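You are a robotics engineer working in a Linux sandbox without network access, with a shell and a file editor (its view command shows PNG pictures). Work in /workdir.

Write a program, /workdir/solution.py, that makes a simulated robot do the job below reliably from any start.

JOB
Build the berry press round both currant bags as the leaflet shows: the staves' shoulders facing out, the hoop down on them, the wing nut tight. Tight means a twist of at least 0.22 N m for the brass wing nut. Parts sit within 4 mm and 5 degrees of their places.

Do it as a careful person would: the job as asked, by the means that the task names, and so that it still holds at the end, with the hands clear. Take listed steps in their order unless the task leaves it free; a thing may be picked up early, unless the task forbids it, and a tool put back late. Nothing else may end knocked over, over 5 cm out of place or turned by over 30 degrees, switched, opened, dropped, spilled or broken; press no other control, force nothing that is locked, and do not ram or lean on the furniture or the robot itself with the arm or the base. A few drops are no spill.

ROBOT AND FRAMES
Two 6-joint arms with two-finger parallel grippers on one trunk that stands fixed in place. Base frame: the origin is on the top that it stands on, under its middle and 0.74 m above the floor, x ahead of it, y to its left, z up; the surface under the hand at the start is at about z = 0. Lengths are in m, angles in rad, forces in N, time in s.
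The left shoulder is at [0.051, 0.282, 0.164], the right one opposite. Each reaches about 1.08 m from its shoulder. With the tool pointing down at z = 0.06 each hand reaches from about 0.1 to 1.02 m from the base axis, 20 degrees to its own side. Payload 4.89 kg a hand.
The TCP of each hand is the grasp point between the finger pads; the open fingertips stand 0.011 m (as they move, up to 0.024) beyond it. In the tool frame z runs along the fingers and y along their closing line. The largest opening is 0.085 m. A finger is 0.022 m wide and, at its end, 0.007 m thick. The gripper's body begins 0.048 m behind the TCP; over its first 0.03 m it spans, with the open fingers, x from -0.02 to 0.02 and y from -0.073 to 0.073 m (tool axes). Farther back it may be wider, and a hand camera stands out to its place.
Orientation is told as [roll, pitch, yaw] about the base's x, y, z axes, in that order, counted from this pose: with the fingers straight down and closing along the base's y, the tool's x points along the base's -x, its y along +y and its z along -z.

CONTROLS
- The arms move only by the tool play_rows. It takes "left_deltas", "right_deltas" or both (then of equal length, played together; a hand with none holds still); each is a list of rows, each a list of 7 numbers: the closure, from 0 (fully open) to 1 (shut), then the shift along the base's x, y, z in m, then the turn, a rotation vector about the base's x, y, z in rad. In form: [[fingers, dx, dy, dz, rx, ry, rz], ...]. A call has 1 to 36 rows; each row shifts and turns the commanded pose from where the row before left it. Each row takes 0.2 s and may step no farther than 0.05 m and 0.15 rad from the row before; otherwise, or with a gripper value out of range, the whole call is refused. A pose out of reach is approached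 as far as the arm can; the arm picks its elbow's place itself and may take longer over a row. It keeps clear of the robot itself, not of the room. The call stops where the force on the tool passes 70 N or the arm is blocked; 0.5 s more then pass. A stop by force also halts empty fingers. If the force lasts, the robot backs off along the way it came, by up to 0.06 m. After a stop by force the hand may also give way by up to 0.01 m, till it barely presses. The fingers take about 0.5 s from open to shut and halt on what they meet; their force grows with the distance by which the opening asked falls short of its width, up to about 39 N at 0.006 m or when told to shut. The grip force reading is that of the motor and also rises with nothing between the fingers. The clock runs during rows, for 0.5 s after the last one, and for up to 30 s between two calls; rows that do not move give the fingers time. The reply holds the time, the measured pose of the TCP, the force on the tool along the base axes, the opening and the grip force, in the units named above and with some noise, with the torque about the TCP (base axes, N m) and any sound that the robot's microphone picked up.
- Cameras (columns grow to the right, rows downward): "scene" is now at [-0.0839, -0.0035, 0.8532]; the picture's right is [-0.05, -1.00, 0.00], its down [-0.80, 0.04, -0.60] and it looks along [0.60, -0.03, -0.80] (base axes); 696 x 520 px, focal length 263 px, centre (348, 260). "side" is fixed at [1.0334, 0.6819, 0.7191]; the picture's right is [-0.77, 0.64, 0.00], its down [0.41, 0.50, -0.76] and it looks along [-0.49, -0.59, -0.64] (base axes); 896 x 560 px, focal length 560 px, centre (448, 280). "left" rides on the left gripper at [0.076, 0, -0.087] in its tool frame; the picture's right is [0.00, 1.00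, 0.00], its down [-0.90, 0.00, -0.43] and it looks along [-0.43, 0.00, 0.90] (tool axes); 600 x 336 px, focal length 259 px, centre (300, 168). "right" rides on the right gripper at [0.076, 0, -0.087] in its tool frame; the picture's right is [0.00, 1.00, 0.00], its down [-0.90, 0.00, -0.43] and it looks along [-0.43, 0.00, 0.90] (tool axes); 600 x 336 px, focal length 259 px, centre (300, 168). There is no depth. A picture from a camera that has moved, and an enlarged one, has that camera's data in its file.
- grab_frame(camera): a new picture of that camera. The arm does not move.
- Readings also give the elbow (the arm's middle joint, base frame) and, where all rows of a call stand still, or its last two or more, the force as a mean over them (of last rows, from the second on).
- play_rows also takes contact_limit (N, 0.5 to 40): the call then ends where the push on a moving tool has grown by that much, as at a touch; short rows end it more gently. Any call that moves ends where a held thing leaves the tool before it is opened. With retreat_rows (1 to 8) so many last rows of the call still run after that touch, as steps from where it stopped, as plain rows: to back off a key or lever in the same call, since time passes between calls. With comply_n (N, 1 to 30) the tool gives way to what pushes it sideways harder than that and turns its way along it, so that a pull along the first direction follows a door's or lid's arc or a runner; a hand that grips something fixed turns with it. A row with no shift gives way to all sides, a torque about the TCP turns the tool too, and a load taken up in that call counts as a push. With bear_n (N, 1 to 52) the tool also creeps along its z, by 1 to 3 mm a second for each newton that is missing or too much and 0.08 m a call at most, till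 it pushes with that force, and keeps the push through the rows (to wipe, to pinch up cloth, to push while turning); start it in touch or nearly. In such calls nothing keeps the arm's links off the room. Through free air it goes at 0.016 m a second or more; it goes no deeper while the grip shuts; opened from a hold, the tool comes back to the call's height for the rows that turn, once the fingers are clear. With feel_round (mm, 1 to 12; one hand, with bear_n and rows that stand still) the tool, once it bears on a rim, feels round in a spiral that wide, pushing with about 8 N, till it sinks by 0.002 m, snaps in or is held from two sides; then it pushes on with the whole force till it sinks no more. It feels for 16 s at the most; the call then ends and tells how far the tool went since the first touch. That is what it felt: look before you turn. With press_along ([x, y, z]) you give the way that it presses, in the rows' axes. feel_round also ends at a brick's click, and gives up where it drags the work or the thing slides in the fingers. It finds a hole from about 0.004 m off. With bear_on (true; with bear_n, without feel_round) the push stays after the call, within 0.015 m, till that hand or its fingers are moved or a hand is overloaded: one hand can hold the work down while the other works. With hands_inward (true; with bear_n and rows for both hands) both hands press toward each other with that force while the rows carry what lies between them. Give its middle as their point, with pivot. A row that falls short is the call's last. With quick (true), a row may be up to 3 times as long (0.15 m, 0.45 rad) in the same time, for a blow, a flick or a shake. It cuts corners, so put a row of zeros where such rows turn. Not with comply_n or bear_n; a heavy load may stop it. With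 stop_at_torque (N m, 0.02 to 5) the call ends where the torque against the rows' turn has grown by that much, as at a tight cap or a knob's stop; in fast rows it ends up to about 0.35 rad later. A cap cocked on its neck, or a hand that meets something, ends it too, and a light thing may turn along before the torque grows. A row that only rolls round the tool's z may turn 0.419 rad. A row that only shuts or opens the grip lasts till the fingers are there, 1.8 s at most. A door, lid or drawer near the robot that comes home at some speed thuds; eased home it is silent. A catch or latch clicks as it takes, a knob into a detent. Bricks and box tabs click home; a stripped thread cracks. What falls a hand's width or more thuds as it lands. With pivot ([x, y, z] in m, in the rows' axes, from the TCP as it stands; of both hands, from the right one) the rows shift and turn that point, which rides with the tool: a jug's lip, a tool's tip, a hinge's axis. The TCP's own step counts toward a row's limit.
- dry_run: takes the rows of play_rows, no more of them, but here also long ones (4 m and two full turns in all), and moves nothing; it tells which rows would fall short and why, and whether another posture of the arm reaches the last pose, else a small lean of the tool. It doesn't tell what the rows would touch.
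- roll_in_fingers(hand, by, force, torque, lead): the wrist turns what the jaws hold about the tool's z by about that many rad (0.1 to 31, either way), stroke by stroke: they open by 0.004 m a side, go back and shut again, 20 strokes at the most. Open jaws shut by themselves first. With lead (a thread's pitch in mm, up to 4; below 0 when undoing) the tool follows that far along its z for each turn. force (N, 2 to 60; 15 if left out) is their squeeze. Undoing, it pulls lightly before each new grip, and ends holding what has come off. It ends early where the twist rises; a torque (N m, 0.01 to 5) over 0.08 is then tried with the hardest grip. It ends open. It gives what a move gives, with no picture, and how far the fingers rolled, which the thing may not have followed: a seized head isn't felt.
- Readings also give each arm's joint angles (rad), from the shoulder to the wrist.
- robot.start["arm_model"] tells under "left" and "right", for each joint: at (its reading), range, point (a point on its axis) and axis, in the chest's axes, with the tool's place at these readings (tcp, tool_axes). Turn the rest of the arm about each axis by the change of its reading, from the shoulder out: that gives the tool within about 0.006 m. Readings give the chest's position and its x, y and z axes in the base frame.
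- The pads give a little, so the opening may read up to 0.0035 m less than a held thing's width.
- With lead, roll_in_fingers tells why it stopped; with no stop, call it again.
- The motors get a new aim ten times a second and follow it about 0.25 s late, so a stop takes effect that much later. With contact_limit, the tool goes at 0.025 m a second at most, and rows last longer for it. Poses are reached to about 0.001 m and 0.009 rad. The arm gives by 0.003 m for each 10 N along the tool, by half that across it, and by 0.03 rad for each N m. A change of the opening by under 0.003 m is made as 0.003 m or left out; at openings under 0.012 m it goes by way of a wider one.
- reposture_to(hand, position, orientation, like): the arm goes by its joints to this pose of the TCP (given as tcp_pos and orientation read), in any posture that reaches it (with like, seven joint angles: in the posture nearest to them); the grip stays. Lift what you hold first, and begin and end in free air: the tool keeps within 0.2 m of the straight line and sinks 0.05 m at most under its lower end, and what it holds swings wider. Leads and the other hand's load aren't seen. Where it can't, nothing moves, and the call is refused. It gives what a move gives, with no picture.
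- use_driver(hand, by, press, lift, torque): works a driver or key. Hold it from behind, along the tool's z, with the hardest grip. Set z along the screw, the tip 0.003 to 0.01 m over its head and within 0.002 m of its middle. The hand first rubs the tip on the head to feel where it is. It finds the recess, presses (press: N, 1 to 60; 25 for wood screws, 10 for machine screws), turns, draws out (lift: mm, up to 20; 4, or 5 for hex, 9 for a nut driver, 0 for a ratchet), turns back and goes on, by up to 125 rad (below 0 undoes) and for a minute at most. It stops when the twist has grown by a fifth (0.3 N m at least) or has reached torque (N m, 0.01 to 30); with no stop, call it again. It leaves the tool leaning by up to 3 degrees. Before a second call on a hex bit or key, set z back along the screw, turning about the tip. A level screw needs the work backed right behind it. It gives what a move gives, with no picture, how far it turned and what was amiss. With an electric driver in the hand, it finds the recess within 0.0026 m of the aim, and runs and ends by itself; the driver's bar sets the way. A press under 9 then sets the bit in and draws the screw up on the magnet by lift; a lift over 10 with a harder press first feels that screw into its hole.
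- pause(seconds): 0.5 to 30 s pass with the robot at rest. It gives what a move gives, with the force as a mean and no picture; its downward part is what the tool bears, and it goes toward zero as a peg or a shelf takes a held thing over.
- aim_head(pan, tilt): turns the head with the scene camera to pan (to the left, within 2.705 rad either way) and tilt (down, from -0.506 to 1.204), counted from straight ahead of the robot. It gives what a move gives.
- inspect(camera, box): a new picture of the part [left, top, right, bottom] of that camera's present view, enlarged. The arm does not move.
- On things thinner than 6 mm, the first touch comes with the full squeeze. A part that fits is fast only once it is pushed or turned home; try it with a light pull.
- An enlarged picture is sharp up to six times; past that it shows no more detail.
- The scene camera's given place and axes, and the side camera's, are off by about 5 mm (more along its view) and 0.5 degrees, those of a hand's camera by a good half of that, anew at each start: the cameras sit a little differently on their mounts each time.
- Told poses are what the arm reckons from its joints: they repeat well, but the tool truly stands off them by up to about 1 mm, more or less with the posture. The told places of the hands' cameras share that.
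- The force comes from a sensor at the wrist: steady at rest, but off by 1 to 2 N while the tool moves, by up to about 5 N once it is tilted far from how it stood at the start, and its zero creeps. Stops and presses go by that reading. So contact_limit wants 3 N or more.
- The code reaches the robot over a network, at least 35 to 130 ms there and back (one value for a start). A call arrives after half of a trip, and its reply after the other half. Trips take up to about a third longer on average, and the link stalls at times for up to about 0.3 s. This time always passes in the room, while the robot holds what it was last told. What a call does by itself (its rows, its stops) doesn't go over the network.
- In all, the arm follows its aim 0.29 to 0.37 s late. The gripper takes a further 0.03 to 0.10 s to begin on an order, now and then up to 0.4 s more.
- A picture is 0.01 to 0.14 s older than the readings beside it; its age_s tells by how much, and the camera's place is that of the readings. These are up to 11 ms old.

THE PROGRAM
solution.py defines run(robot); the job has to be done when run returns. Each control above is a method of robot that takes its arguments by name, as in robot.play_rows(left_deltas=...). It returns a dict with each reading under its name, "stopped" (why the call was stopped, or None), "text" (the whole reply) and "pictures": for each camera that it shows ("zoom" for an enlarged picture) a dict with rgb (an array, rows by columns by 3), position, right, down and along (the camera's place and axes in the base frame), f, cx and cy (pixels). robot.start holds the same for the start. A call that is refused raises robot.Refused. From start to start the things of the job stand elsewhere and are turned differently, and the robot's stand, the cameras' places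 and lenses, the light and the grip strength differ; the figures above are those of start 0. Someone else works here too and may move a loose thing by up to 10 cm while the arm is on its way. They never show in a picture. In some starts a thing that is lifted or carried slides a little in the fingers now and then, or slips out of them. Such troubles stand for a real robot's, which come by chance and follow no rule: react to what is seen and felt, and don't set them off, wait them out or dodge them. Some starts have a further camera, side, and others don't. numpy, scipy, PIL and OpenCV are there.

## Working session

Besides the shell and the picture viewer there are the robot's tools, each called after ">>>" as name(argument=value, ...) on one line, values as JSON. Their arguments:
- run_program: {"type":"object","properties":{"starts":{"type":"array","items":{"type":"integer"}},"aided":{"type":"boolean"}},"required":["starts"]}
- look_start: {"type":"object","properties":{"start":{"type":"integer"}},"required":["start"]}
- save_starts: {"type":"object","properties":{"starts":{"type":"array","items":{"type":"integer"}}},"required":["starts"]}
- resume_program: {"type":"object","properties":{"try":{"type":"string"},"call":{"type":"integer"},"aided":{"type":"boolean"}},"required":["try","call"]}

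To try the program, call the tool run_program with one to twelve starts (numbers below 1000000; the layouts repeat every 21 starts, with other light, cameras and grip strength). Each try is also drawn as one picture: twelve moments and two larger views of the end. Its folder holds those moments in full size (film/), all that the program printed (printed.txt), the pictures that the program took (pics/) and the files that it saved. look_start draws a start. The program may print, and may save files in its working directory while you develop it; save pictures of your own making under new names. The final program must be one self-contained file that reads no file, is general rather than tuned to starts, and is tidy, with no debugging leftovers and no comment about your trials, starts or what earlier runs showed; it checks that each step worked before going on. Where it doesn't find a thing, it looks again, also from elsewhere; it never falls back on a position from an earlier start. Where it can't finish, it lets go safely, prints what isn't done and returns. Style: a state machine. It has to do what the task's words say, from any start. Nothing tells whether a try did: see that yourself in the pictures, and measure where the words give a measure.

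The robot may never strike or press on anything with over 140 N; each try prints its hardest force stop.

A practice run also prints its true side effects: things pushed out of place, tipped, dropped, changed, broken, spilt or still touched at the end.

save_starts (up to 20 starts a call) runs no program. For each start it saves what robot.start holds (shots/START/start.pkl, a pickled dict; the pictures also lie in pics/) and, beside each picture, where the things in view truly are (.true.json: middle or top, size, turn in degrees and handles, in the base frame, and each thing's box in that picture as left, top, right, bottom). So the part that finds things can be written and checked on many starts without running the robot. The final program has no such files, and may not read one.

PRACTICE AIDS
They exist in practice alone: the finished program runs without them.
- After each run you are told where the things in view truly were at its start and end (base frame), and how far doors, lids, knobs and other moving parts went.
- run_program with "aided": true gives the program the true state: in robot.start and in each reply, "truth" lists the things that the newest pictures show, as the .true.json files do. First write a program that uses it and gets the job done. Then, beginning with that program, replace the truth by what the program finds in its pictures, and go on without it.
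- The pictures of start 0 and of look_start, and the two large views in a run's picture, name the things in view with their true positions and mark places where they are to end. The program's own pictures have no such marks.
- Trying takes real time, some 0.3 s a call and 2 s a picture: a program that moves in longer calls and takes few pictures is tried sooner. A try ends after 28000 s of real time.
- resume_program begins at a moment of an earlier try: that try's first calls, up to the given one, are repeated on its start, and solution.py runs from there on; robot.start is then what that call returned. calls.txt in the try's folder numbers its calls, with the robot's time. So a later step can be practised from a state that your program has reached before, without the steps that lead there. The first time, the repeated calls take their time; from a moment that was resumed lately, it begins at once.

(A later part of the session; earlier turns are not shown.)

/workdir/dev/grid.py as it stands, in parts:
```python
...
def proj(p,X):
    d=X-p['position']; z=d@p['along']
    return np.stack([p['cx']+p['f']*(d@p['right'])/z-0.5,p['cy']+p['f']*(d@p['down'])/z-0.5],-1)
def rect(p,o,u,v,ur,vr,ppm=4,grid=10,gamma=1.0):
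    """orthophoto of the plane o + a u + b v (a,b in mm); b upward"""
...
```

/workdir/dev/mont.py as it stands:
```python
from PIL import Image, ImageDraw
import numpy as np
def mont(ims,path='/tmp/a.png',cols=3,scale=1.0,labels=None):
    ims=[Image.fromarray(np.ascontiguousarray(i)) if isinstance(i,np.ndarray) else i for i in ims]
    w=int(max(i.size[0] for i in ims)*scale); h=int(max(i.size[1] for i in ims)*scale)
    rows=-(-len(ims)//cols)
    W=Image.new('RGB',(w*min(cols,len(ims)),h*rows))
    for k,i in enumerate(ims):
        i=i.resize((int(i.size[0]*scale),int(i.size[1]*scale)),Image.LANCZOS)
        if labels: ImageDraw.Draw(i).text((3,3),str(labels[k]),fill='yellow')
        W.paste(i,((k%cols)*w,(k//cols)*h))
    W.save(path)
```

View /tmp/a.png

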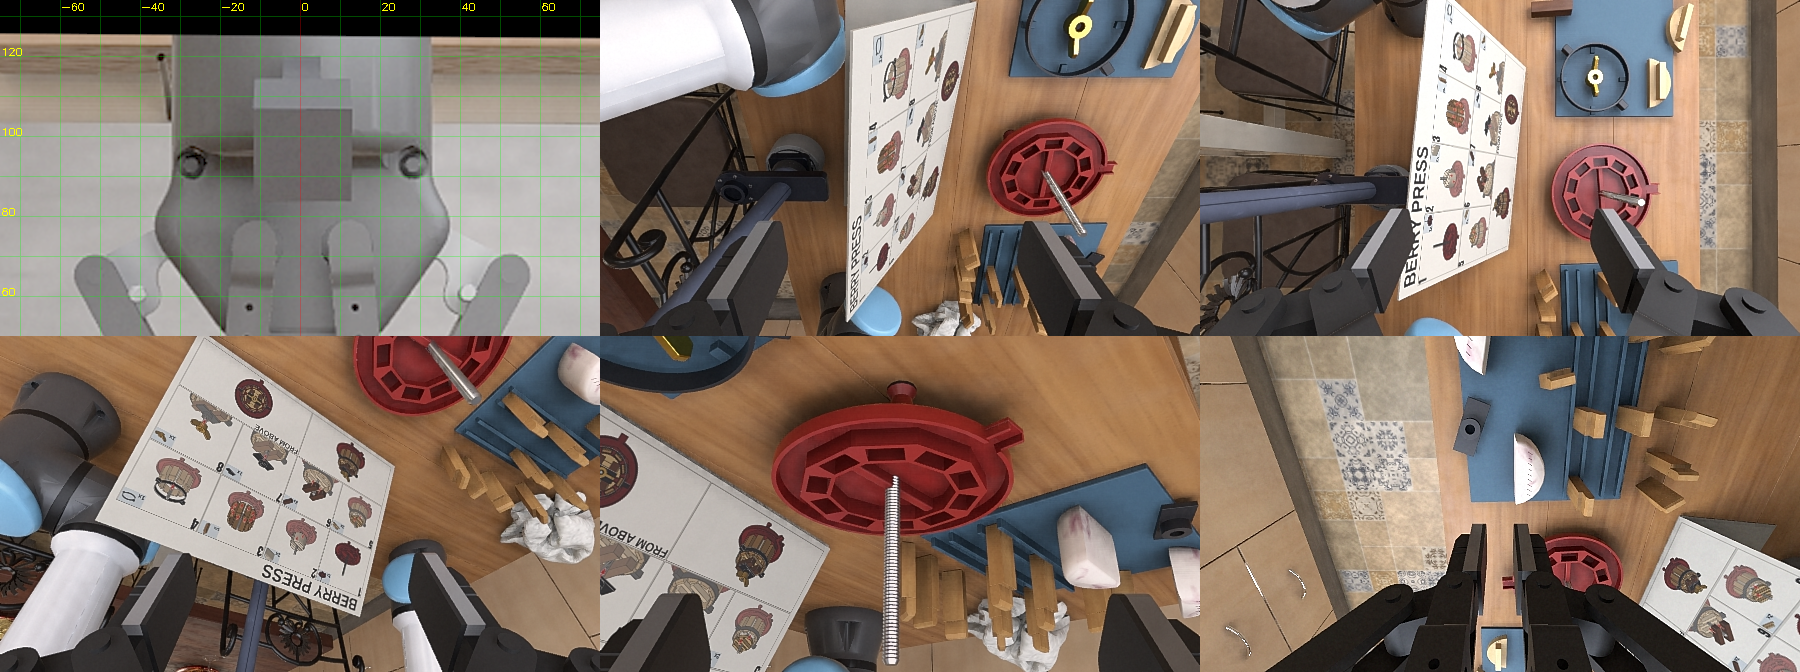

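```bash
mkdir -p /workdir/src && cd /workdir
cat > src/10_geometry.py <<'E'
"""Builds the berry press round its two currant bags.

The hand cameras find each part by its colour and fit a model of its edges to the pictures.
A planner picks grasps and paths that keep the hand clear of everything known. A state machine
takes the parts in the leaflet's order and looks at each one before it goes on.
"""
import itertools

import cv2
import numpy as np
from scipy import ndimage
from scipy.spatial import ConvexHull, cKDTree
from scipy.spatial.transform import Rotation

MM = 1e-3
DEG = np.pi / 180
UP = np.array([0.0, 0.0, 1.0])


# ---------------------------------------------------------------- poses

def turn(vector):
    return cv2.Rodrigues(np.asarray(vector, float))[0]


def turn_vector(matrix):
    return Rotation.from_matrix(matrix).as_rotvec()


def rot_x(angle):
    return turn([angle, 0, 0])


def rot_y(angle):
    return turn([0, angle, 0])


def rot_z(angle):
    return turn([0, 0, angle])


def pose(position=(0, 0, 0), axes=np.eye(3)):
    result = np.eye(4)
    result[:3, :3] = axes
    result[:3, 3] = position
    return result


def inverse(frame):
    return pose(-frame[:3, :3].T @ frame[:3, 3], frame[:3, :3].T)


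def carry(frame, points):
    return np.asarray(points) @ frame[:3, :3].T + frame[:3, 3]


def shifted(frame, shift):
    return pose(frame[:3, 3] + shift, frame[:3, :3])


def apart(first, second):
    """Distance and angle between two poses."""
    cosine = (np.trace(first[:3, :3].T @ second[:3, :3]) - 1) / 2
    return np.linalg.norm(first[:3, 3] - second[:3, 3]), np.arccos(np.clip(cosine, -1, 1))


def unit(vectors):
    return vectors / np.maximum(np.linalg.norm(vectors, axis=-1, keepdims=True), 1e-12)


def wrap(angle):
    return (angle + np.pi) % (2 * np.pi) - np.pi


def heading(vector):
    return np.arctan2(vector[1], vector[0])


def tilt_of(frame):
    return np.arccos(np.clip(frame[2, 2], -1, 1))


def levelling(direction, goal=UP):
    """The least turn that takes a direction to the goal."""
    axis = np.cross(direction, goal)
    angle = np.arctan2(np.linalg.norm(axis), direction @ goal)
    return turn(unit(axis) * angle) if np.linalg.norm(axis) > 1e-9 else rot_x(angle)


# ---------------------------------------------------------------- shapes (outlines in mm)

def circle(radius, corners=32, phase=0.0):
    angles = phase + np.arange(corners) * 2 * np.pi / corners
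    return radius * np.column_stack([np.cos(angles), np.sin(angles)])


def rectangle(x0, x1, y0, y1):
    return np.array([[x0, y0], [x1, y0], [x1, y1], [x0, y1]], float)


def half_round(radius, flat, corners):
    angles = np.linspace(np.arcsin(flat / radius), np.pi - np.arcsin(flat / radius), corners)
    return radius * np.column_stack([np.cos(angles), np.sin(angles)])


def layer(outline, z):
    return np.column_stack([outline, np.full(len(outline), z)])


def prism(outline, z0, z1):
    return np.vstack([layer(outline, z0), layer(outline, z1)])


def box(x0, x1, y0, y1, z0, z1):
    return prism(rectangle(x0, x1, y0, y1), z0, z1)


def slab(profile, y0, y1):
    """An outline in x and z, drawn out along y."""
    return prism(np.array(profile, float), y0, y1)[:, [0, 2, 1]]


def turned(points, angle):
    return points @ rot_z(angle).T


class Solid:
    """A convex body: its corners, its face planes and its edges with the two faces of each."""

    def __init__(self, corners):
        self.corners = np.asarray(corners, float)
        hull = ConvexHull(self.corners)
        same = np.abs(hull.equations[:, None] - hull.equations[None]).max(2) < 1e-6
        face = same.argmax(1)
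        self.planes = hull.equations[np.unique(face)]
        self.triangles = self.corners[hull.simplices]
        self.edges = [(*np.delete(hull.simplices[i], k), hull.equations[i, :3], hull.equations[j, :3])
                      for i, row in enumerate(hull.neighbors) for k, j in enumerate(row)
                      if i < j and face[i] != face[j]]
        self.middle = self.corners.mean(0)
        self.radius = np.linalg.norm(self.corners - self.middle, axis=1).max()

    def distance(self, points):
        return (points @ self.planes[:, :3].T + self.planes[:, 3]).max(-1)

    def hides(self, eye, points):
        """Which of the sight lines from the eye to the points pass through the body."""
        rays = points - eye
        reach = np.clip(rays @ (self.middle - eye) / (rays * rays).sum(1), 0, 1)
        hidden = np.linalg.norm(eye + reach[:, None] * rays - self.middle, axis=1) < self.radius
        if hidden.any():
            height = self.planes[:, :3] @ eye + self.planes[:, 3]
            rate = rays[hidden] @ self.planes[:, :3].T
            crossing = -height / np.where(np.abs(rate) < 1e-12, 1e-12, rate)
            enter = np.where(rate <= -1e-12, crossing, 0).max(1)
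            leave = np.where(rate > -1e-12, crossing, 1).min(1)
            hidden[hidden] = np.maximum(enter, 0) < np.minimum(leave, 1)
        return hidden

    def surface(self, spacing):
        points = []
        for a, b, c in self.triangles:
            a, b, c = min([(a, b, c), (b, c, a), (c, a, b)], key=lambda t: np.linalg.norm(t[1] - t[2]))
            rows = int(max(np.linalg.norm(b - a), np.linalg.norm(c - a)) / spacing) + 2
            for share in np.linspace(0, 1, rows):
                count = int(share * np.linalg.norm(c - b) / spacing) + 2
                points.append(np.linspace(a + share * (b - a), a + share * (c - a), count))
        return np.vstack(points)


def thinned(points, spacing):
    return points[np.sort(np.unique(np.round(points / spacing).astype(int), axis=0, return_index=True)[1])]


class Shape:
    """A rigid thing made of convex bodies, with points along the edges that a camera can see.

    `bodies` show their edges, `plain` bodies only take up room, and `rims` are further closed
    edges on faces that look up.
    """

    def __init__(self, bodies, rims=(), plain=(), spacing=2.5, skin=3.0):
        self.solids = [Solid(np.asarray(body) * MM) for body in (*bodies, *plain)]
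        self.vertices = np.vstack([*bodies, *rims]) * MM
        self.corners = np.vstack([solid.corners for solid in self.solids])
        edges, first = [], 0
        for solid in self.solids[:len(bodies)]:
            edges += [(first + a, first + b, one, other) for a, b, one, other in solid.edges]
            first += len(solid.corners)
        for rim in rims:
            edges += [(first + k, first + (k + 1) % len(rim), UP, UP) for k in range(len(rim))]
            first += len(rim)
        self._sample(edges, spacing * MM)
        self.middle = (self.corners.min(0) + self.corners.max(0)) / 2
        self.radius = np.linalg.norm(self.corners - self.middle, axis=1).max()
        surface = np.vstack([solid.surface(0.7 * skin * MM) for solid in self.solids])
        self.skin = thinned(np.vstack([self.corners, surface]), skin * MM)

    def _sample(self, edges, spacing):
        rows = []
        for a, b, one, other in edges:
            count = max(1, round(np.linalg.norm(self.vertices[b] - self.vertices[a]) / spacing))
            rows += [(a, b, (k + 0.5) / count, *one, *other) for k in range(count)]
        rows = np.array(rows)
        ends, share, one, other = rows[:, :2].astype(int), rows[:, 2:3], rows[:, 3:6], rows[:, 6:9]
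        start, end = self.vertices[ends[:, 0]], self.vertices[ends[:, 1]]
        points = start + share * (end - start)
        bend = (one * other).sum(1, keepdims=True)
        along_one, along_other = unit(bend * one - other), unit(bend * other - one)
        covered_one = self.distance(points + 0.1 * MM * one + 0.2 * MM * along_one) < 0
        covered_other = self.distance(points + 0.1 * MM * other + 0.2 * MM * along_other) < 0
        inner = self.distance(points + 0.2 * MM * (one + other)) < 0
        keep = ~(covered_one | covered_other) | (inner & (covered_one != covered_other))
        lift = np.where(covered_one[:, None], other - one, np.where(covered_other[:, None], one - other, one + other))
        self.ends, self.share = ends[keep], share[keep]
        self.points, self.tangents = points[keep], unit(end - start)[keep]
        self.one, self.other, self.lift = one[keep], other[keep], unit(lift)[keep]
        self.rounded = ((bend[:, 0] > np.cos(24 * DEG)) & (bend[:, 0] < 1 - 1e-9))[keep]

    def distance(self, points):
        return np.min([solid.distance(points) for solid in self.solids], axis=0)

    def hides(self, eye, points):
        hidden = np.zeros(len(points), bool)
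        for solid in self.solids:
            hidden |= solid.hides(eye, points)
        return hidden

    def seen_from(self, eye):
        """The indices of the edge points that show from the eye (in the shape's own frame)."""
        sight = unit(eye - self.points)
        one, other = (self.one * sight).sum(1), (self.other * sight).sum(1)
        shows = np.where(self.rounded, one * other < 0, np.maximum(one, other) > 0.03)
        shows &= np.abs((self.tangents * sight).sum(1)) < 0.985
        index = np.flatnonzero(shows)
        return index[~self.hides(eye, self.points[index] + 0.3 * MM * self.lift[index])]
E
cat > src/30_fit.py <<'E'


# ---------------------------------------------------------------- pictures and edge fits

class View:
    """A picture with its camera's place. `hand` lists the (shape, pose) of the fingers in it."""

    def __init__(self, picture, mount=np.eye(4), hand=()):
        self.rgb = np.ascontiguousarray(picture["rgb"])
        axes = np.column_stack([picture["right"], picture["down"], picture["along"]])
        self.told = pose(picture["position"], Rotation.from_matrix(axes).as_matrix())
        self.camera = self.told @ mount
        self.f = picture["f"]
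        self.centre = np.array([picture["cx"], picture["cy"]]) - 0.5
        self.size = np.array(self.rgb.shape[1::-1])
        self.hand = list(hand)
        self._blurred = {}

    @property
    def eye(self):
        return self.camera[:3, 3]

    def local(self, points):
        return (points - self.eye) @ self.camera[:3, :3]

    def project(self, points):
        local = self.local(points)
        return self.centre + self.f * local[..., :2] / np.maximum(local[..., 2:], 1e-3)

    def rays(self, pixels):
        flat = (np.asarray(pixels, float) - self.centre) / self.f
        return np.concatenate([flat, np.ones_like(flat[..., :1])], -1) @ self.camera[:3, :3].T

    def on_level(self, pixels, z):
        rays = self.rays(pixels)
        return self.eye + rays * ((z - self.eye[2]) / np.minimum(rays[..., 2:], -1e-6))

    def holds(self, pixels, border=0):
        return ((pixels >= border) & (pixels <= self.size - 1 - border)).all(-1)

    def tones(self, step):
        """The picture on a scale that gives dark and bright edges like weight."""
        if step not in self._blurred:
            image = np.log(self.rgb.astype(np.float32) + 40)
            self._blurred[step] = cv2.GaussianBlur(image, (0, 0), 0.7 * step)
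        return self._blurred[step]

    def unhidden(self, points, others=()):
        free = np.ones(len(points), bool)
        rays = unit(points - self.eye)
        for shape, frame in (*self.hand, *others):
            middle = carry(frame, shape.middle) - self.eye
            near = np.flatnonzero(free & (middle @ middle - (rays @ middle) ** 2 < shape.radius ** 2))
            if len(near):
                back = inverse(frame)
                free[near] = ~shape.hides(carry(back, self.eye), carry(back, points[near] - 1.5 * MM * rays[near]))
        return free


def sample(image, pixels):
    pixels = pixels.astype(np.float32)
    return cv2.remap(image, pixels[..., 0], pixels[..., 1], cv2.INTER_LINEAR, borderMode=cv2.BORDER_REPLICATE)


class Edges:
    """The edge points of a posed shape in one view, each matched to a step in the picture."""

    FULL = 0.035

    def __init__(self, view, shape, frame, others=()):
        index = shape.seen_from(carry(inverse(frame), view.eye))
        points = carry(frame, shape.points[index])
        keep = view.holds(view.project(points), 3)
        keep[keep] = view.unhidden(points[keep], others)
        self.view, self.index, self.own = view, index[keep], shape.points[index[keep]]
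        self.tangents = shape.tangents[self.index]

    def match(self, frame, reach):
        """Looks for each point's step within `reach` (m) across its edge."""
        view, points = self.view, carry(frame, self.own)
        pixels = view.project(points)
        along = view.project(points + MM * self.tangents @ frame[:3, :3].T) - pixels
        self.scale = view.local(points)[:, 2] / view.f
        self.share = np.clip(np.linalg.norm(along, axis=1) * self.scale / MM, 0, 1)
        along = unit(along)
        self.normal = along[:, ::-1] * [1, -1]
        span = max(reach / np.median(self.scale), 1.5)
        step = 1 if span < 12 else 2 if span < 24 else 3
        offsets = step * np.arange(-int(span / step) - 3, int(span / step) + 4)
        line = pixels[:, None] + offsets[:, None] * self.normal[:, None]
        profile = sum(sample(view.tones(step), line + k * step * along[:, None]) for k in (-1.5, 0, 1.5)) / 3
        change = (profile[:, 2:] - profile[:, :-2]) / 2
        grey = change.mean(2, keepdims=True)
        slope = np.sqrt(grey[..., 0] ** 2 + 2 * ((change - grey) ** 2).sum(2))
        before, peak, after = slope[:, :-2], slope[:, 1:-1], slope[:, 2:]
        worth = (peak >= before) * (peak > after) * peak / (peak + self.FULL)
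        worth *= np.exp(-0.7 * (offsets[2:-2] / span) ** 2)
        best = np.arange(len(pixels)), worth.argmax(1)
        between = (before[best] - after[best]) / np.minimum(2 * (before[best] - 2 * peak[best] + after[best]), -1e-9)
        self.found = pixels + (offsets[2:-2][best[1]] + step * np.clip(between, -0.5, 0.5))[:, None] * self.normal
        self.strength = np.clip(peak[best] / self.FULL, 0, 1) * (worth[best] > 0)

    def misses(self, frame):
        """How far each point lies from its step (m), and how that changes as the point moves."""
        view, points = self.view, carry(frame, self.own)
        local = view.local(points)
        miss = ((view.project(points) - self.found) * self.normal).sum(1) * self.scale
        inward = -(self.normal * local[:, :2]).sum(1) / local[:, 2]
        return points, miss, np.column_stack([self.normal, inward]) @ view.camera[:3, :3].T

    def weights(self, miss, reach):
        limit = np.maximum(reach, 1.5 * self.scale)
        return self.share * self.strength ** 2 * np.clip(1 - (miss / limit) ** 2, 0, 1) ** 2

    def agreement(self, frame):
        miss = self.misses(frame)[1]
        return self.strength * np.exp(-0.5 * (miss / np.maximum(0.5 * MM, 0.8 * self.scale)) ** 2)


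def nudged(frame, middle, step):
    """The pose after a small shift and a small turn about `middle`."""
    change = turn(step[3:])
    return pose(middle + step[:3] + change @ (frame[:3, 3] - middle), change @ frame[:3, :3])


def visible_edges(views, shape, frame, others):
    edges = [Edges(view, shape, frame, others) for view in views]
    return [each for each in edges if len(each.own) > 5]


def edge_score(views, shape, frame, others=()):
    """The share of the shape's visible edges that the pictures bear out."""
    edges = visible_edges(views, shape, frame, others)
    for each in edges:
        each.match(frame, 1.2 * MM)
    return sum(each.share @ each.agreement(frame) for each in edges) / (sum(each.share.sum() for each in edges) + 10)


LOOSE = np.array([20 * MM] * 3 + [20 * DEG] * 3)
FLAT = np.array([20 * MM, 20 * MM, 0.05 * MM, 0.05 * DEG, 0.05 * DEG, 20 * DEG])


def fit(views, shape, frame, others=(), reaches=(4, 2.5, 1.5, 1, 1), give=LOOSE, axes=np.eye(3)):
    """Draws the pose onto the pictures' edges. `give` tells how far it may stray, along `axes`."""
    start, start_middle = frame, carry(frame, shape.middle)
    prior = np.kron(np.eye(2), axes.T) / np.asarray(give)[:, None]
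    looked_from, edges = None, []
    for reach in np.array(reaches) * MM:
        if looked_from is None or apart(frame, looked_from)[0] > 2 * MM or apart(frame, looked_from)[1] > 2 * DEG:
            looked_from, edges = frame, visible_edges(views, shape, frame, others)
        if not edges:
            break
        for each in edges:
            each.match(frame, reach)
        for _ in range(2):
            middle = carry(frame, shape.middle)
            strayed = np.concatenate([middle - start_middle, turn_vector(frame[:3, :3] @ start[:3, :3].T)])
            normal, right = prior.T @ prior, -prior.T @ prior @ strayed
            for each in edges:
                points, miss, rate = each.misses(frame)
                rows = np.hstack([rate, np.cross(points - middle, rate)])
                weight = each.weights(miss, 1.3 * reach) / np.maximum(reach, each.scale) ** 2
                normal += rows.T @ (rows * weight[:, None])
                right -= rows.T @ (miss * weight)
            frame = nudged(frame, middle, np.linalg.solve(normal, right))
    return frame


def calibrate(views, shape, frame, mount, reaches, frame_give=FLAT):
    """Fits a standing shape's pose together with the error of the camera's mount."""
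    prior = 1 / np.concatenate([frame_give, [3 * MM] * 3, [0.4 * DEG] * 3]) ** 2
    for reach in np.array(reaches) * MM:
        edges = visible_edges(views, shape, frame, ())
        for each in edges:
            each.match(frame, reach)
        for _ in range(3):
            normal, right = np.diag(prior), np.zeros(12)
            right[6:] = -prior[6:] * np.concatenate([mount[:3, 3], turn_vector(mount[:3, :3])])
            right[2:5] = -prior[2:5] * np.array([frame[2, 3], -frame[1, 2], frame[0, 2]])
            for each in edges:
                points, miss, rate = each.misses(frame)
                own_rate = rate @ each.view.camera[:3, :3]
                rows = np.hstack([rate, np.cross(points - frame[:3, 3], rate),
                                  -own_rate, -np.cross(each.view.local(points), own_rate)])
                weight = each.weights(miss, 1.3 * reach) / max(reach, 2 * MM) ** 2
                normal += rows.T @ (rows * weight[:, None])
                right -= rows.T @ (miss * weight)
            step = np.linalg.solve(normal, right)
            frame = nudged(frame, frame[:3, 3], step[:6])
            mount = mount @ pose(step[6:9], turn(step[9:]))
            for view in views:
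                view.camera = view.told @ mount
    return frame, mount
E
cat > dev/lib.py <<'E'
import glob, pickle, sys, json, time
sys.path.insert(0,'/workdir/dev')
for _f in sorted(glob.glob('/workdir/src/*.py')):
    exec(compile(open(_f).read(),_f,'exec'))
from mont import mont
from grid import rect
np.set_printoptions(precision=4,suppress=True,linewidth=160)
def overlay(view,items,k=2,others=(),crop=None):
    im=cv2.resize(view.rgb,None,fx=k,fy=k,interpolation=cv2.INTER_CUBIC); allp=[]
    for shape,frame in items:
        e=Edges(view,shape,frame,[o for o in list(others)+list(items) if o[1] is not frame])
        if len(e.own)==0: continue
        p=(view.project(carry(frame,e.own))+0.5)*k-0.5; allp.append(p)
        for u,v in p: cv2.circle(im,(int(round(u*16)),int(round(v*16))),14,(0,255,0),-1,cv2.LINE_AA,4)
    if crop and allp:
        c=(np.vstack(allp).min(0)+np.vstack(allp).max(0))/2
        im=cv2.getRectSubPix(im,crop,(float(c[0]),float(c[1])))
    return im
def pdict(v):
    return dict(rgb=v.rgb,position=v.eye,right=v.camera[:3,0],down=v.camera[:3,1],along=v.camera[:3,2],f=v.f,cx=v.centre[0]+.5,cy=v.centre[1]+.5)
def fit_dims(make,par,free,groups,reaches=(2,1.5,1,0.7,0.7),mount=None,give=LOOSE):
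    """groups: list of [views, frame]; refines free params, frames (and mount)"""
    from scipy.optimize import least_squares
    for reach in reaches:
        sh=Shape(**make(par)); E=[]
        for g in groups:
            es=visible_edges(g[0],sh,g[1],())
            for e in es: e.match(g[1],reach*MM); e.w=np.sqrt(e.weights(e.misses(g[1])[1],reach*1.5*MM))
            E.append(es)
        def unpack(x):
            p=dict(par); p.update({k:par[k]+x[i] for i,k in enumerate(free)}); n=len(free)
            fr=[nudged(g[1],g[1][:3,3],x[n+6*i:n+6*i+6]*[MM,MM,MM,.01,.01,.01]) for i,g in enumerate(groups)]
            m=None if mount is None else mount@pose(x[-6:-3]*MM,turn(x[-3:]*.01))
            return p,fr,m
        def res(x):
            p,fr,m=unpack(x); d=make(p); V=np.vstack([*d['bodies'],*d.get('rims',())])*MM; out=[]
            P=V[sh.ends[:,0]]+sh.share*(V[sh.ends[:,1]]-V[sh.ends[:,0]])
            for es,f in zip(E,fr):
                for e in es:
                    if m is not None: e.view.camera=e.view.told@m
                    e.own=P[e.index]; out.append(e.misses(f)[1]*e.w/MM)
            n=len(free)
            out.append(x[:n]*0.1); out.append((x[n:n+6*len(groups)].reshape(-1,6)*[MM,MM,MM,.01,.01,.01]/give).ravel())
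            return np.concatenate(out)
        x=least_squares(res,np.zeros(len(free)+6*len(groups)+(0 if mount is None else 6)),loss='soft_l1',f_scale=0.3,diff_step=None,max_nfev=8).x
        r=res(x); par,fr,mount=unpack(x)
        for g,f in zip(groups,fr): g[1]=f
    print('rms',np.sqrt((r**2).mean()).round(3),{k:round(float(v),2) for k,v in par.items()})
    return par,mount
E
python3 - <<'E'
exec(open('/workdir/dev/lib.py').read())
S=pickle.load(open('/workdir/dev/S4.pkl','rb'))
def make(p):
    dec=lambda a: circle(a/np.cos(18*DEG),10,18*DEG)
    rims=[layer(circle(p['ro'],64),p['zr']),layer(circle(p['ri'],64),p['zr']),layer(dec(p['do']),p['zt']),layer(dec(p['di']),p['zt'])]
    rims+=[turned(layer(rectangle(p['s0'],p['s1'],-p['sw'],p['sw']),p['zt']),k*36*DEG) for k in range(10)]
    sp=np.vstack([prism(circle(p['rs'],16),40,p['zs']-2),layer(circle(p['rs2'],16),p['zs'])])
    return dict(bodies=[sp],rims=rims)
par=dict(ro=108,ri=104,zr=36,do=80,di=54,zt=44,s0=57,s1=78,sw=17,rs=6,rs2=4,zs=197)
V=[View(S[k]) for k in S if k.startswith('base')]
F=pose([0.469,-0.0117,0],rot_z(94*DEG))
g=[[V,F]]
par,m=fit_dims(make,par,['ro','ri','zr','zt'],g,reaches=(6,5,4,3),mount=np.eye(4),give=FLAT*[1,1,.01,.01,.01,1])
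par,m=fit_dims(make,par,[k for k in par],g,reaches=(3,2,2,1.5,1,0.8,0.8),mount=m,give=FLAT*[1,1,.01,.01,.01,1])
print(g[0][1],m[:3,3],turn_vector(m[:3,:3])/DEG)
sh=Shape(**make(par))
for v in V:
    f=fit([v],sh,g[0][1],reaches=(1.5,1,1),give=FLAT); print((f[:3,3]-g[0][1][:3,3])/MM,heading(f[:3,0])/DEG,edge_score([v],sh,f))
mont([overlay(V[i],[(sh,g[0][1])],k=2,crop=(800,600)) for i in (1,3)],cols=2)
pickle.dump((g[0][1],m),open('/workdir/dev/cal0.pkl','wb'))
E
```

```text
rms 1.001 {'ro': 106.5, 'ri': 105.42, 'zr': 36.58, 'do': 80.0, 'di': 54.0, 'zt': 43.97, 's0': 57.0, 's1': 78.0, 'sw': 17.0, 'rs': 6.0, 'rs2': 4.0, 'zs': 197.0}
rms 0.169 {'ro': 104.52, 'ri': 104.52, 'zr': 40.51, 'do': 81.06, 'di': 54.33, 'zt': 46.55, 's0': 58.24, 's1': 76.67, 'sw': 15.2, 'rs': 6.92, 'rs2': 5.14, 'zs': 198.36}
[[-0.071  -0.9975  0.      0.4692]
 [ 0.9975 -0.071  -0.     -0.0108]
 [ 0.      0.      1.      0.    ]
 [ 0.      0.      0.      1.    ]] [-0.0005  0.0003 -0.0041] [ 0.0859 -0.0601  0.0405]
[-0.143   0.1468  0.0067] 94.08678735195231 0.9737580284618246
[-0.0788 -0.2516  0.0015] 94.07713435093181 0.9407409551337793
[ 0.1437  0.0635 -0.0046] 94.09195484829215 0.9748353697067025
[0.1559 0.1818 0.0073] 94.08425237572104 0.9464063381961257
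[-0.0742  0.2978 -0.022 ] 94.0087862841149 0.9009033932987315
[-0.1029 -0.2519  0.0075] 94.02053325985904 0.9548808093278336
[-0.0701  0.0468 -0.0111] 94.06593011728917 0.9765848200782463
[ 0.1579 -0.0894 -0.006 ] 94.0710454064885 0.9611279112336326
[0.004  0.0272 0.0101] 94.07230609050306 0.9517150731305324
```

View /tmp/a.png

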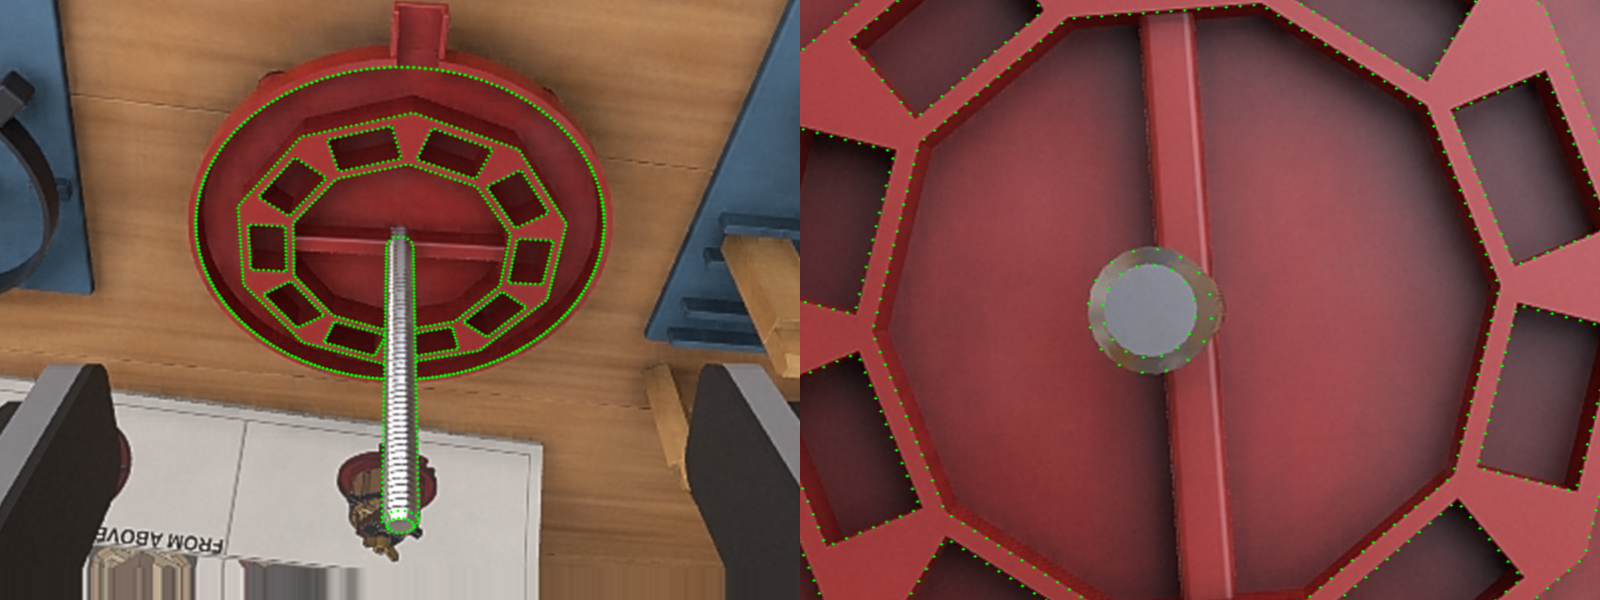

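```bash
cd /workdir && python3 - <<'E'
exec(open('/workdir/dev/lib.py').read())
S=pickle.load(open('/workdir/dev/S4.pkl','rb')); S5=pickle.load(open('/workdir/dev/S5.pkl','rb'))
def make(p):
    dec=lambda a: circle(a/np.cos(18*DEG),10,18*DEG)
    rims=[layer(circle(p['ro'],64),p['zr']),layer(circle(p['ri'],64),p['zr']),layer(dec(p['do']),p['zt']),layer(dec(p['di']),p['zt'])]
    rims+=[turned(layer(rectangle(p['s0'],p['s1'],-p['sw'],p['sw']),p['zt']),k*36*DEG) for k in range(10)]
    sp=np.vstack([prism(circle(p['rs'],16),40,p['zs']-2),layer(circle(p['rs2'],16),p['zs'])])
    return dict(bodies=[sp],rims=rims)
par={'ro': 108, 'ri': 104.5, 'zr': 39.2, 'do': 81.06, 'di': 54.33, 'zt': 45.3, 's0': 58.24, 's1': 76.67, 'sw': 15.2, 'rs': 6.92, 'rs2': 5.14, 'zs': 197}
F,m=pickle.load(open('/workdir/dev/cal0.pkl','rb')); m[2,3]+=0.001
V=[View(S[k],m) for k in S if k.startswith('base')]+[View(S5['basel'],m)]
g=[[V,F]]
par,m=fit_dims(make,par,[k for k in par if k!='zs'],g,reaches=(1.5,1,0.8,0.8),mount=m,give=FLAT*[1,1,.01,.01,.01,1])
F=g[0][1]; print(m[:3,3],turn_vector(m[:3,:3])/DEG)
pickle.dump((F,m),open('/workdir/dev/cal0.pkl','wb'))
o=F[:3,3]; X,Y=F[:3,0],F[:3,1]
a=rect(pdict(V[3]),o+[0,0,par['zt']*MM],X,Y,(-20,85),(-30,30),8,grid=5)
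# vertical plane through the rib's near face / socket wall
b=rect(pdict(V[7]),o+Y*0.004,X,UP,(-50,55),(0,60),8,grid=5,gamma=0.6)
c=rect(pdict(V[9]),o,np.cross(UP,unit((V[9].eye-o)*[1,1,0])),UP,(-25,25),(110,210),5,grid=5)
d=rect(pdict(V[4]),o+X*0.0813,Y,UP,(-50,55),(0,60),8,grid=5,gamma=0.6)
mont([a,b,c,d],cols=2)
print([ (v.eye-o)@F[:3,:3] for v in V])
E
```

```text
rms 0.175 {'ro': 107.93, 'ri': 103.7, 'zr': 40.45, 'do': 80.42, 'di': 53.89, 'zt': 46.44, 's0': 57.78, 's1': 76.06, 'sw': 15.08, 'rs': 6.87, 'rs2': 5.08, 'zs': 197.0}
[-0.001   0.0002 -0.0009] [ 0.0746  0.015  -0.0852]
[array([ 0.0014, -0.0105,  0.4208]), array([ 0.0197, -0.279 ,  0.3626]), array([-0.0003, -0.0093,  0.4203]), array([-0.0002, -0.0093,  0.4203]), array([ 0.3452, -0.0334,  0.3295]), array([0.1227, 0.0938, 0.3855]), array([-0.0013, -0.0092,  0.4208]), array([0.0139, 0.1906, 0.3878]), array([-0.1538,  0.0619,  0.4039]), array([ 0.3416, -0.2975,  0.2869])]
```

View /tmp/a.png

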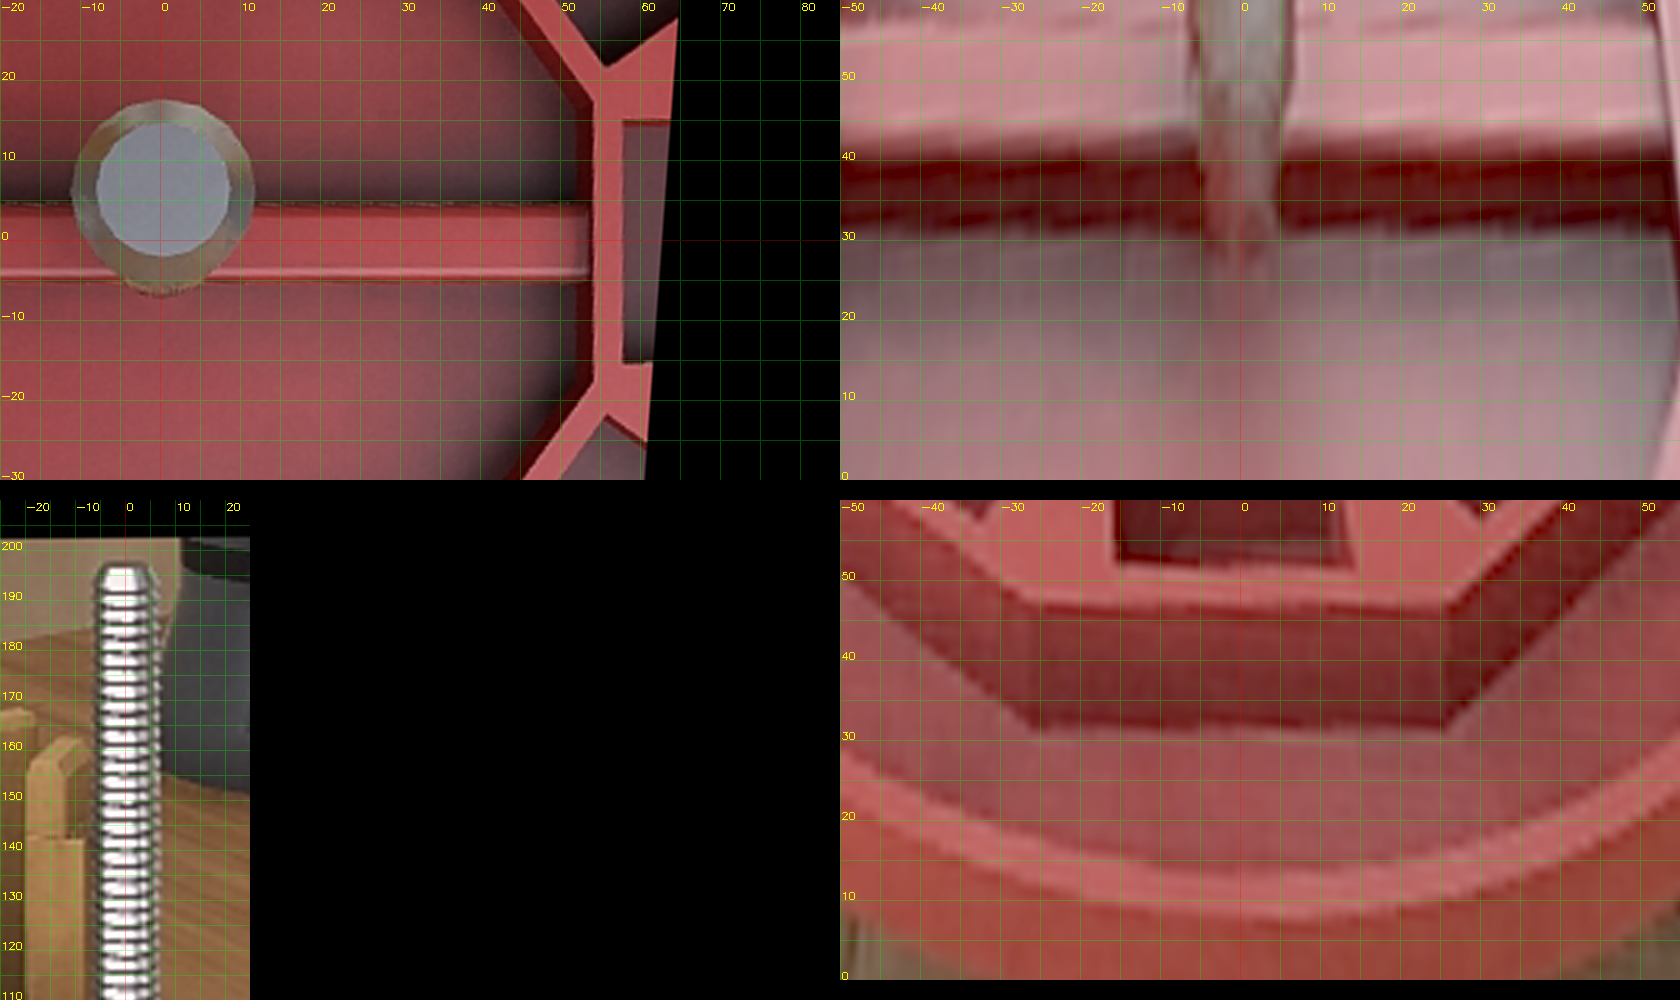

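```bash
cd /workdir && python3 - <<'E'
exec(open('/workdir/dev/lib.py').read())
S=pickle.load(open('/workdir/dev/S4.pkl','rb'))
F,m=pickle.load(open('/workdir/dev/cal0.pkl','rb'))
ims=[]
G=FLAT*[1,1,.01,.01,.01,1]
# board
def make(p): return dict(bodies=[prism(half_round(p['R'],p['fl'],17),0,p['t']),box(-p['l'],p['l'],p['b0'],p['b1'],p['t'],p['h'])])
par=dict(R=56,fl=8,t=10,l=40,b0=21,b1=35,h=28)
V=[View(S[f'board{i}'],m) for i in range(4)]
g=[[V,pose([0.609-0.032,0.233,0.008],rot_z(-90*DEG))]]
par,_=fit_dims(make,par,[k for k in par if k!='fl'],g,reaches=(4,3,2,1.5,1,1),give=G); print(g[0][1][:3,3])
ims.append(overlay(V[3],[(Shape(**make(par)),g[0][1])],crop=(600,400)))
# nut
def make(p):
    wing=slab([(p['r']-3,p['w0']),(p['x1'],p['z1']),(p['x2'],p['z2']),(p['x2'],p['z3']),(p['x4'],p['z4']),(p['r']-3,p['w5'])],-p['t'],p['t'])
    return dict(bodies=[prism(circle(p['r'],32),0,p['h']),wing,turned(wing,np.pi)],rims=[layer(circle(p['ri'],24),p['h'])])
par=dict(r=15,h=22,ri=7,t=3,w0=4,x1=28,z1=6,x2=41,z2=17,z3=28,x4=34,z4=33,w5=20)
V=[View(S[f'nut{i}'],m) for i in range(4)]
c=V[0].on_level([255,114],0.030)
g=[[V,pose([c[0],c[1],0.008],rot_z(90*DEG))]]
par,_=fit_dims(make,par,['r','h','ri'],g,reaches=(4,3,2),give=G)
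par,_=fit_dims(make,par,list(par),g,reaches=(3,3,2,1.5,1,1),give=G); print(g[0][1][:3,3]); N=g[0][1]
ims.append(overlay(V[1],[(Shape(**make(par)),g[0][1])],crop=(900,400),k=2))
ims.append(overlay(V[3],[(Shape(**make(par)),g[0][1])],crop=(900,400),k=2))
# hoop
def make(p):
    ear=box(p['ro']-1,p['el'],-p['ew'],p['ew'],p['e0'],p['e1'])
    o=circle(p['ro'],48); i=circle(p['ri'],48)
    segs=[prism(np.array([o[k-1],o[k],i[k],i[k-1]]),p['z0'],p['z1']) for k in range(48)]
    return dict(bodies=segs+[ear,turned(ear,np.pi)])
par=dict(ro=76,ri=73,z0=16,z1=32,el=95,ew=7,e0=16,e1=32)
V=[View(S[f'hoop{i}'],m) for i in range(4)]+[View(S[f'nut{i}'],m) for i in range(4)]
g=[[V,pose([N[0,3],N[1,3],0.0],rot_z(-45*DEG))]]
par,_=fit_dims(make,par,list(par),g,reaches=(3,2,1.5,1,1),give=G); print(g[0][1][:3,3],heading(g[0][1][:3,0])/DEG)
ims.append(overlay(V[2],[(Shape(**make(par)),g[0][1])],crop=(900,500),k=3))
ims.append(overlay(V[5],[(Shape(**make(par)),g[0][1])],k=1.5))
# plate
def make(p): return dict(bodies=[box(-p['l'],p['l'],-p['w'],p['w'],0,p['t']),prism(circle(p['r'],32),p['t'],p['h'])],rims=[layer(circle(p['ri'],24),p['h'])])
par=dict(l=42,w=17,t=5,r=16,h=15,ri=7.5)
V=[View(S[f'plate{i}'],np.eye(4)) for i in (0,1,3)]
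c=V[0].on_level([290,183],0.023)
g=[[V,pose([c[0],c[1],0.008],rot_z(70*DEG))]]
par,_=fit_dims(make,par,list(par),g,reaches=(4,3,2,1.5,1,1)); print(g[0][1])
ims.append(overlay(V[2],[(Shape(**make(par)),g[0][1])],crop=(600,400)))
mont(ims,cols=2,scale=0.9)
E
```

```text
rms 0.26 {'R': 55.61, 'fl': 8.0, 't': 12.31, 'l': 39.66, 'b0': 21.13, 'b1': 34.62, 'h': 27.86}
[0.5774 0.2343 0.008 ]
rms 0.403 {'r': 15.95, 'h': 22.25, 'ri': 7.27, 't': 3.0, 'w0': 4.0, 'x1': 28.0, 'z1': 6.0, 'x2': 41.0, 'z2': 17.0, 'z3': 28.0, 'x4': 34.0, 'z4': 33.0, 'w5': 20.0}
rms 0.224 {'r': 15.93, 'h': 22.24, 'ri': 7.27, 't': 3.22, 'w0': 3.48, 'x1': 30.24, 'z1': 6.82, 'x2': 43.62, 'z2': 16.79, 'z3': 27.39, 'x4': 36.43, 'z4': 32.04, 'w5': 20.59}
[0.4602 0.2444 0.008 ]
rms 0.212 {'ro': 75.33, 'ri': 72.27, 'z0': 16.54, 'z1': 32.18, 'el': 96.43, 'ew': 6.91, 'e0': 17.72, 'e1': 30.99}
[0.4603 0.2444 0.    ] -44.935852874146846
rms 0.225 {'l': 43.23, 'w': 18.2, 't': 5.93, 'r': 16.38, 'h': 12.76, 'ri': 7.9}
[[ 0.3417 -0.9396  0.0198  0.6458]
 [ 0.9398  0.3415 -0.0091 -0.3023]
 [ 0.0018  0.0217  0.9998  0.0073]
 [ 0.      0.      0.      1.    ]]
```

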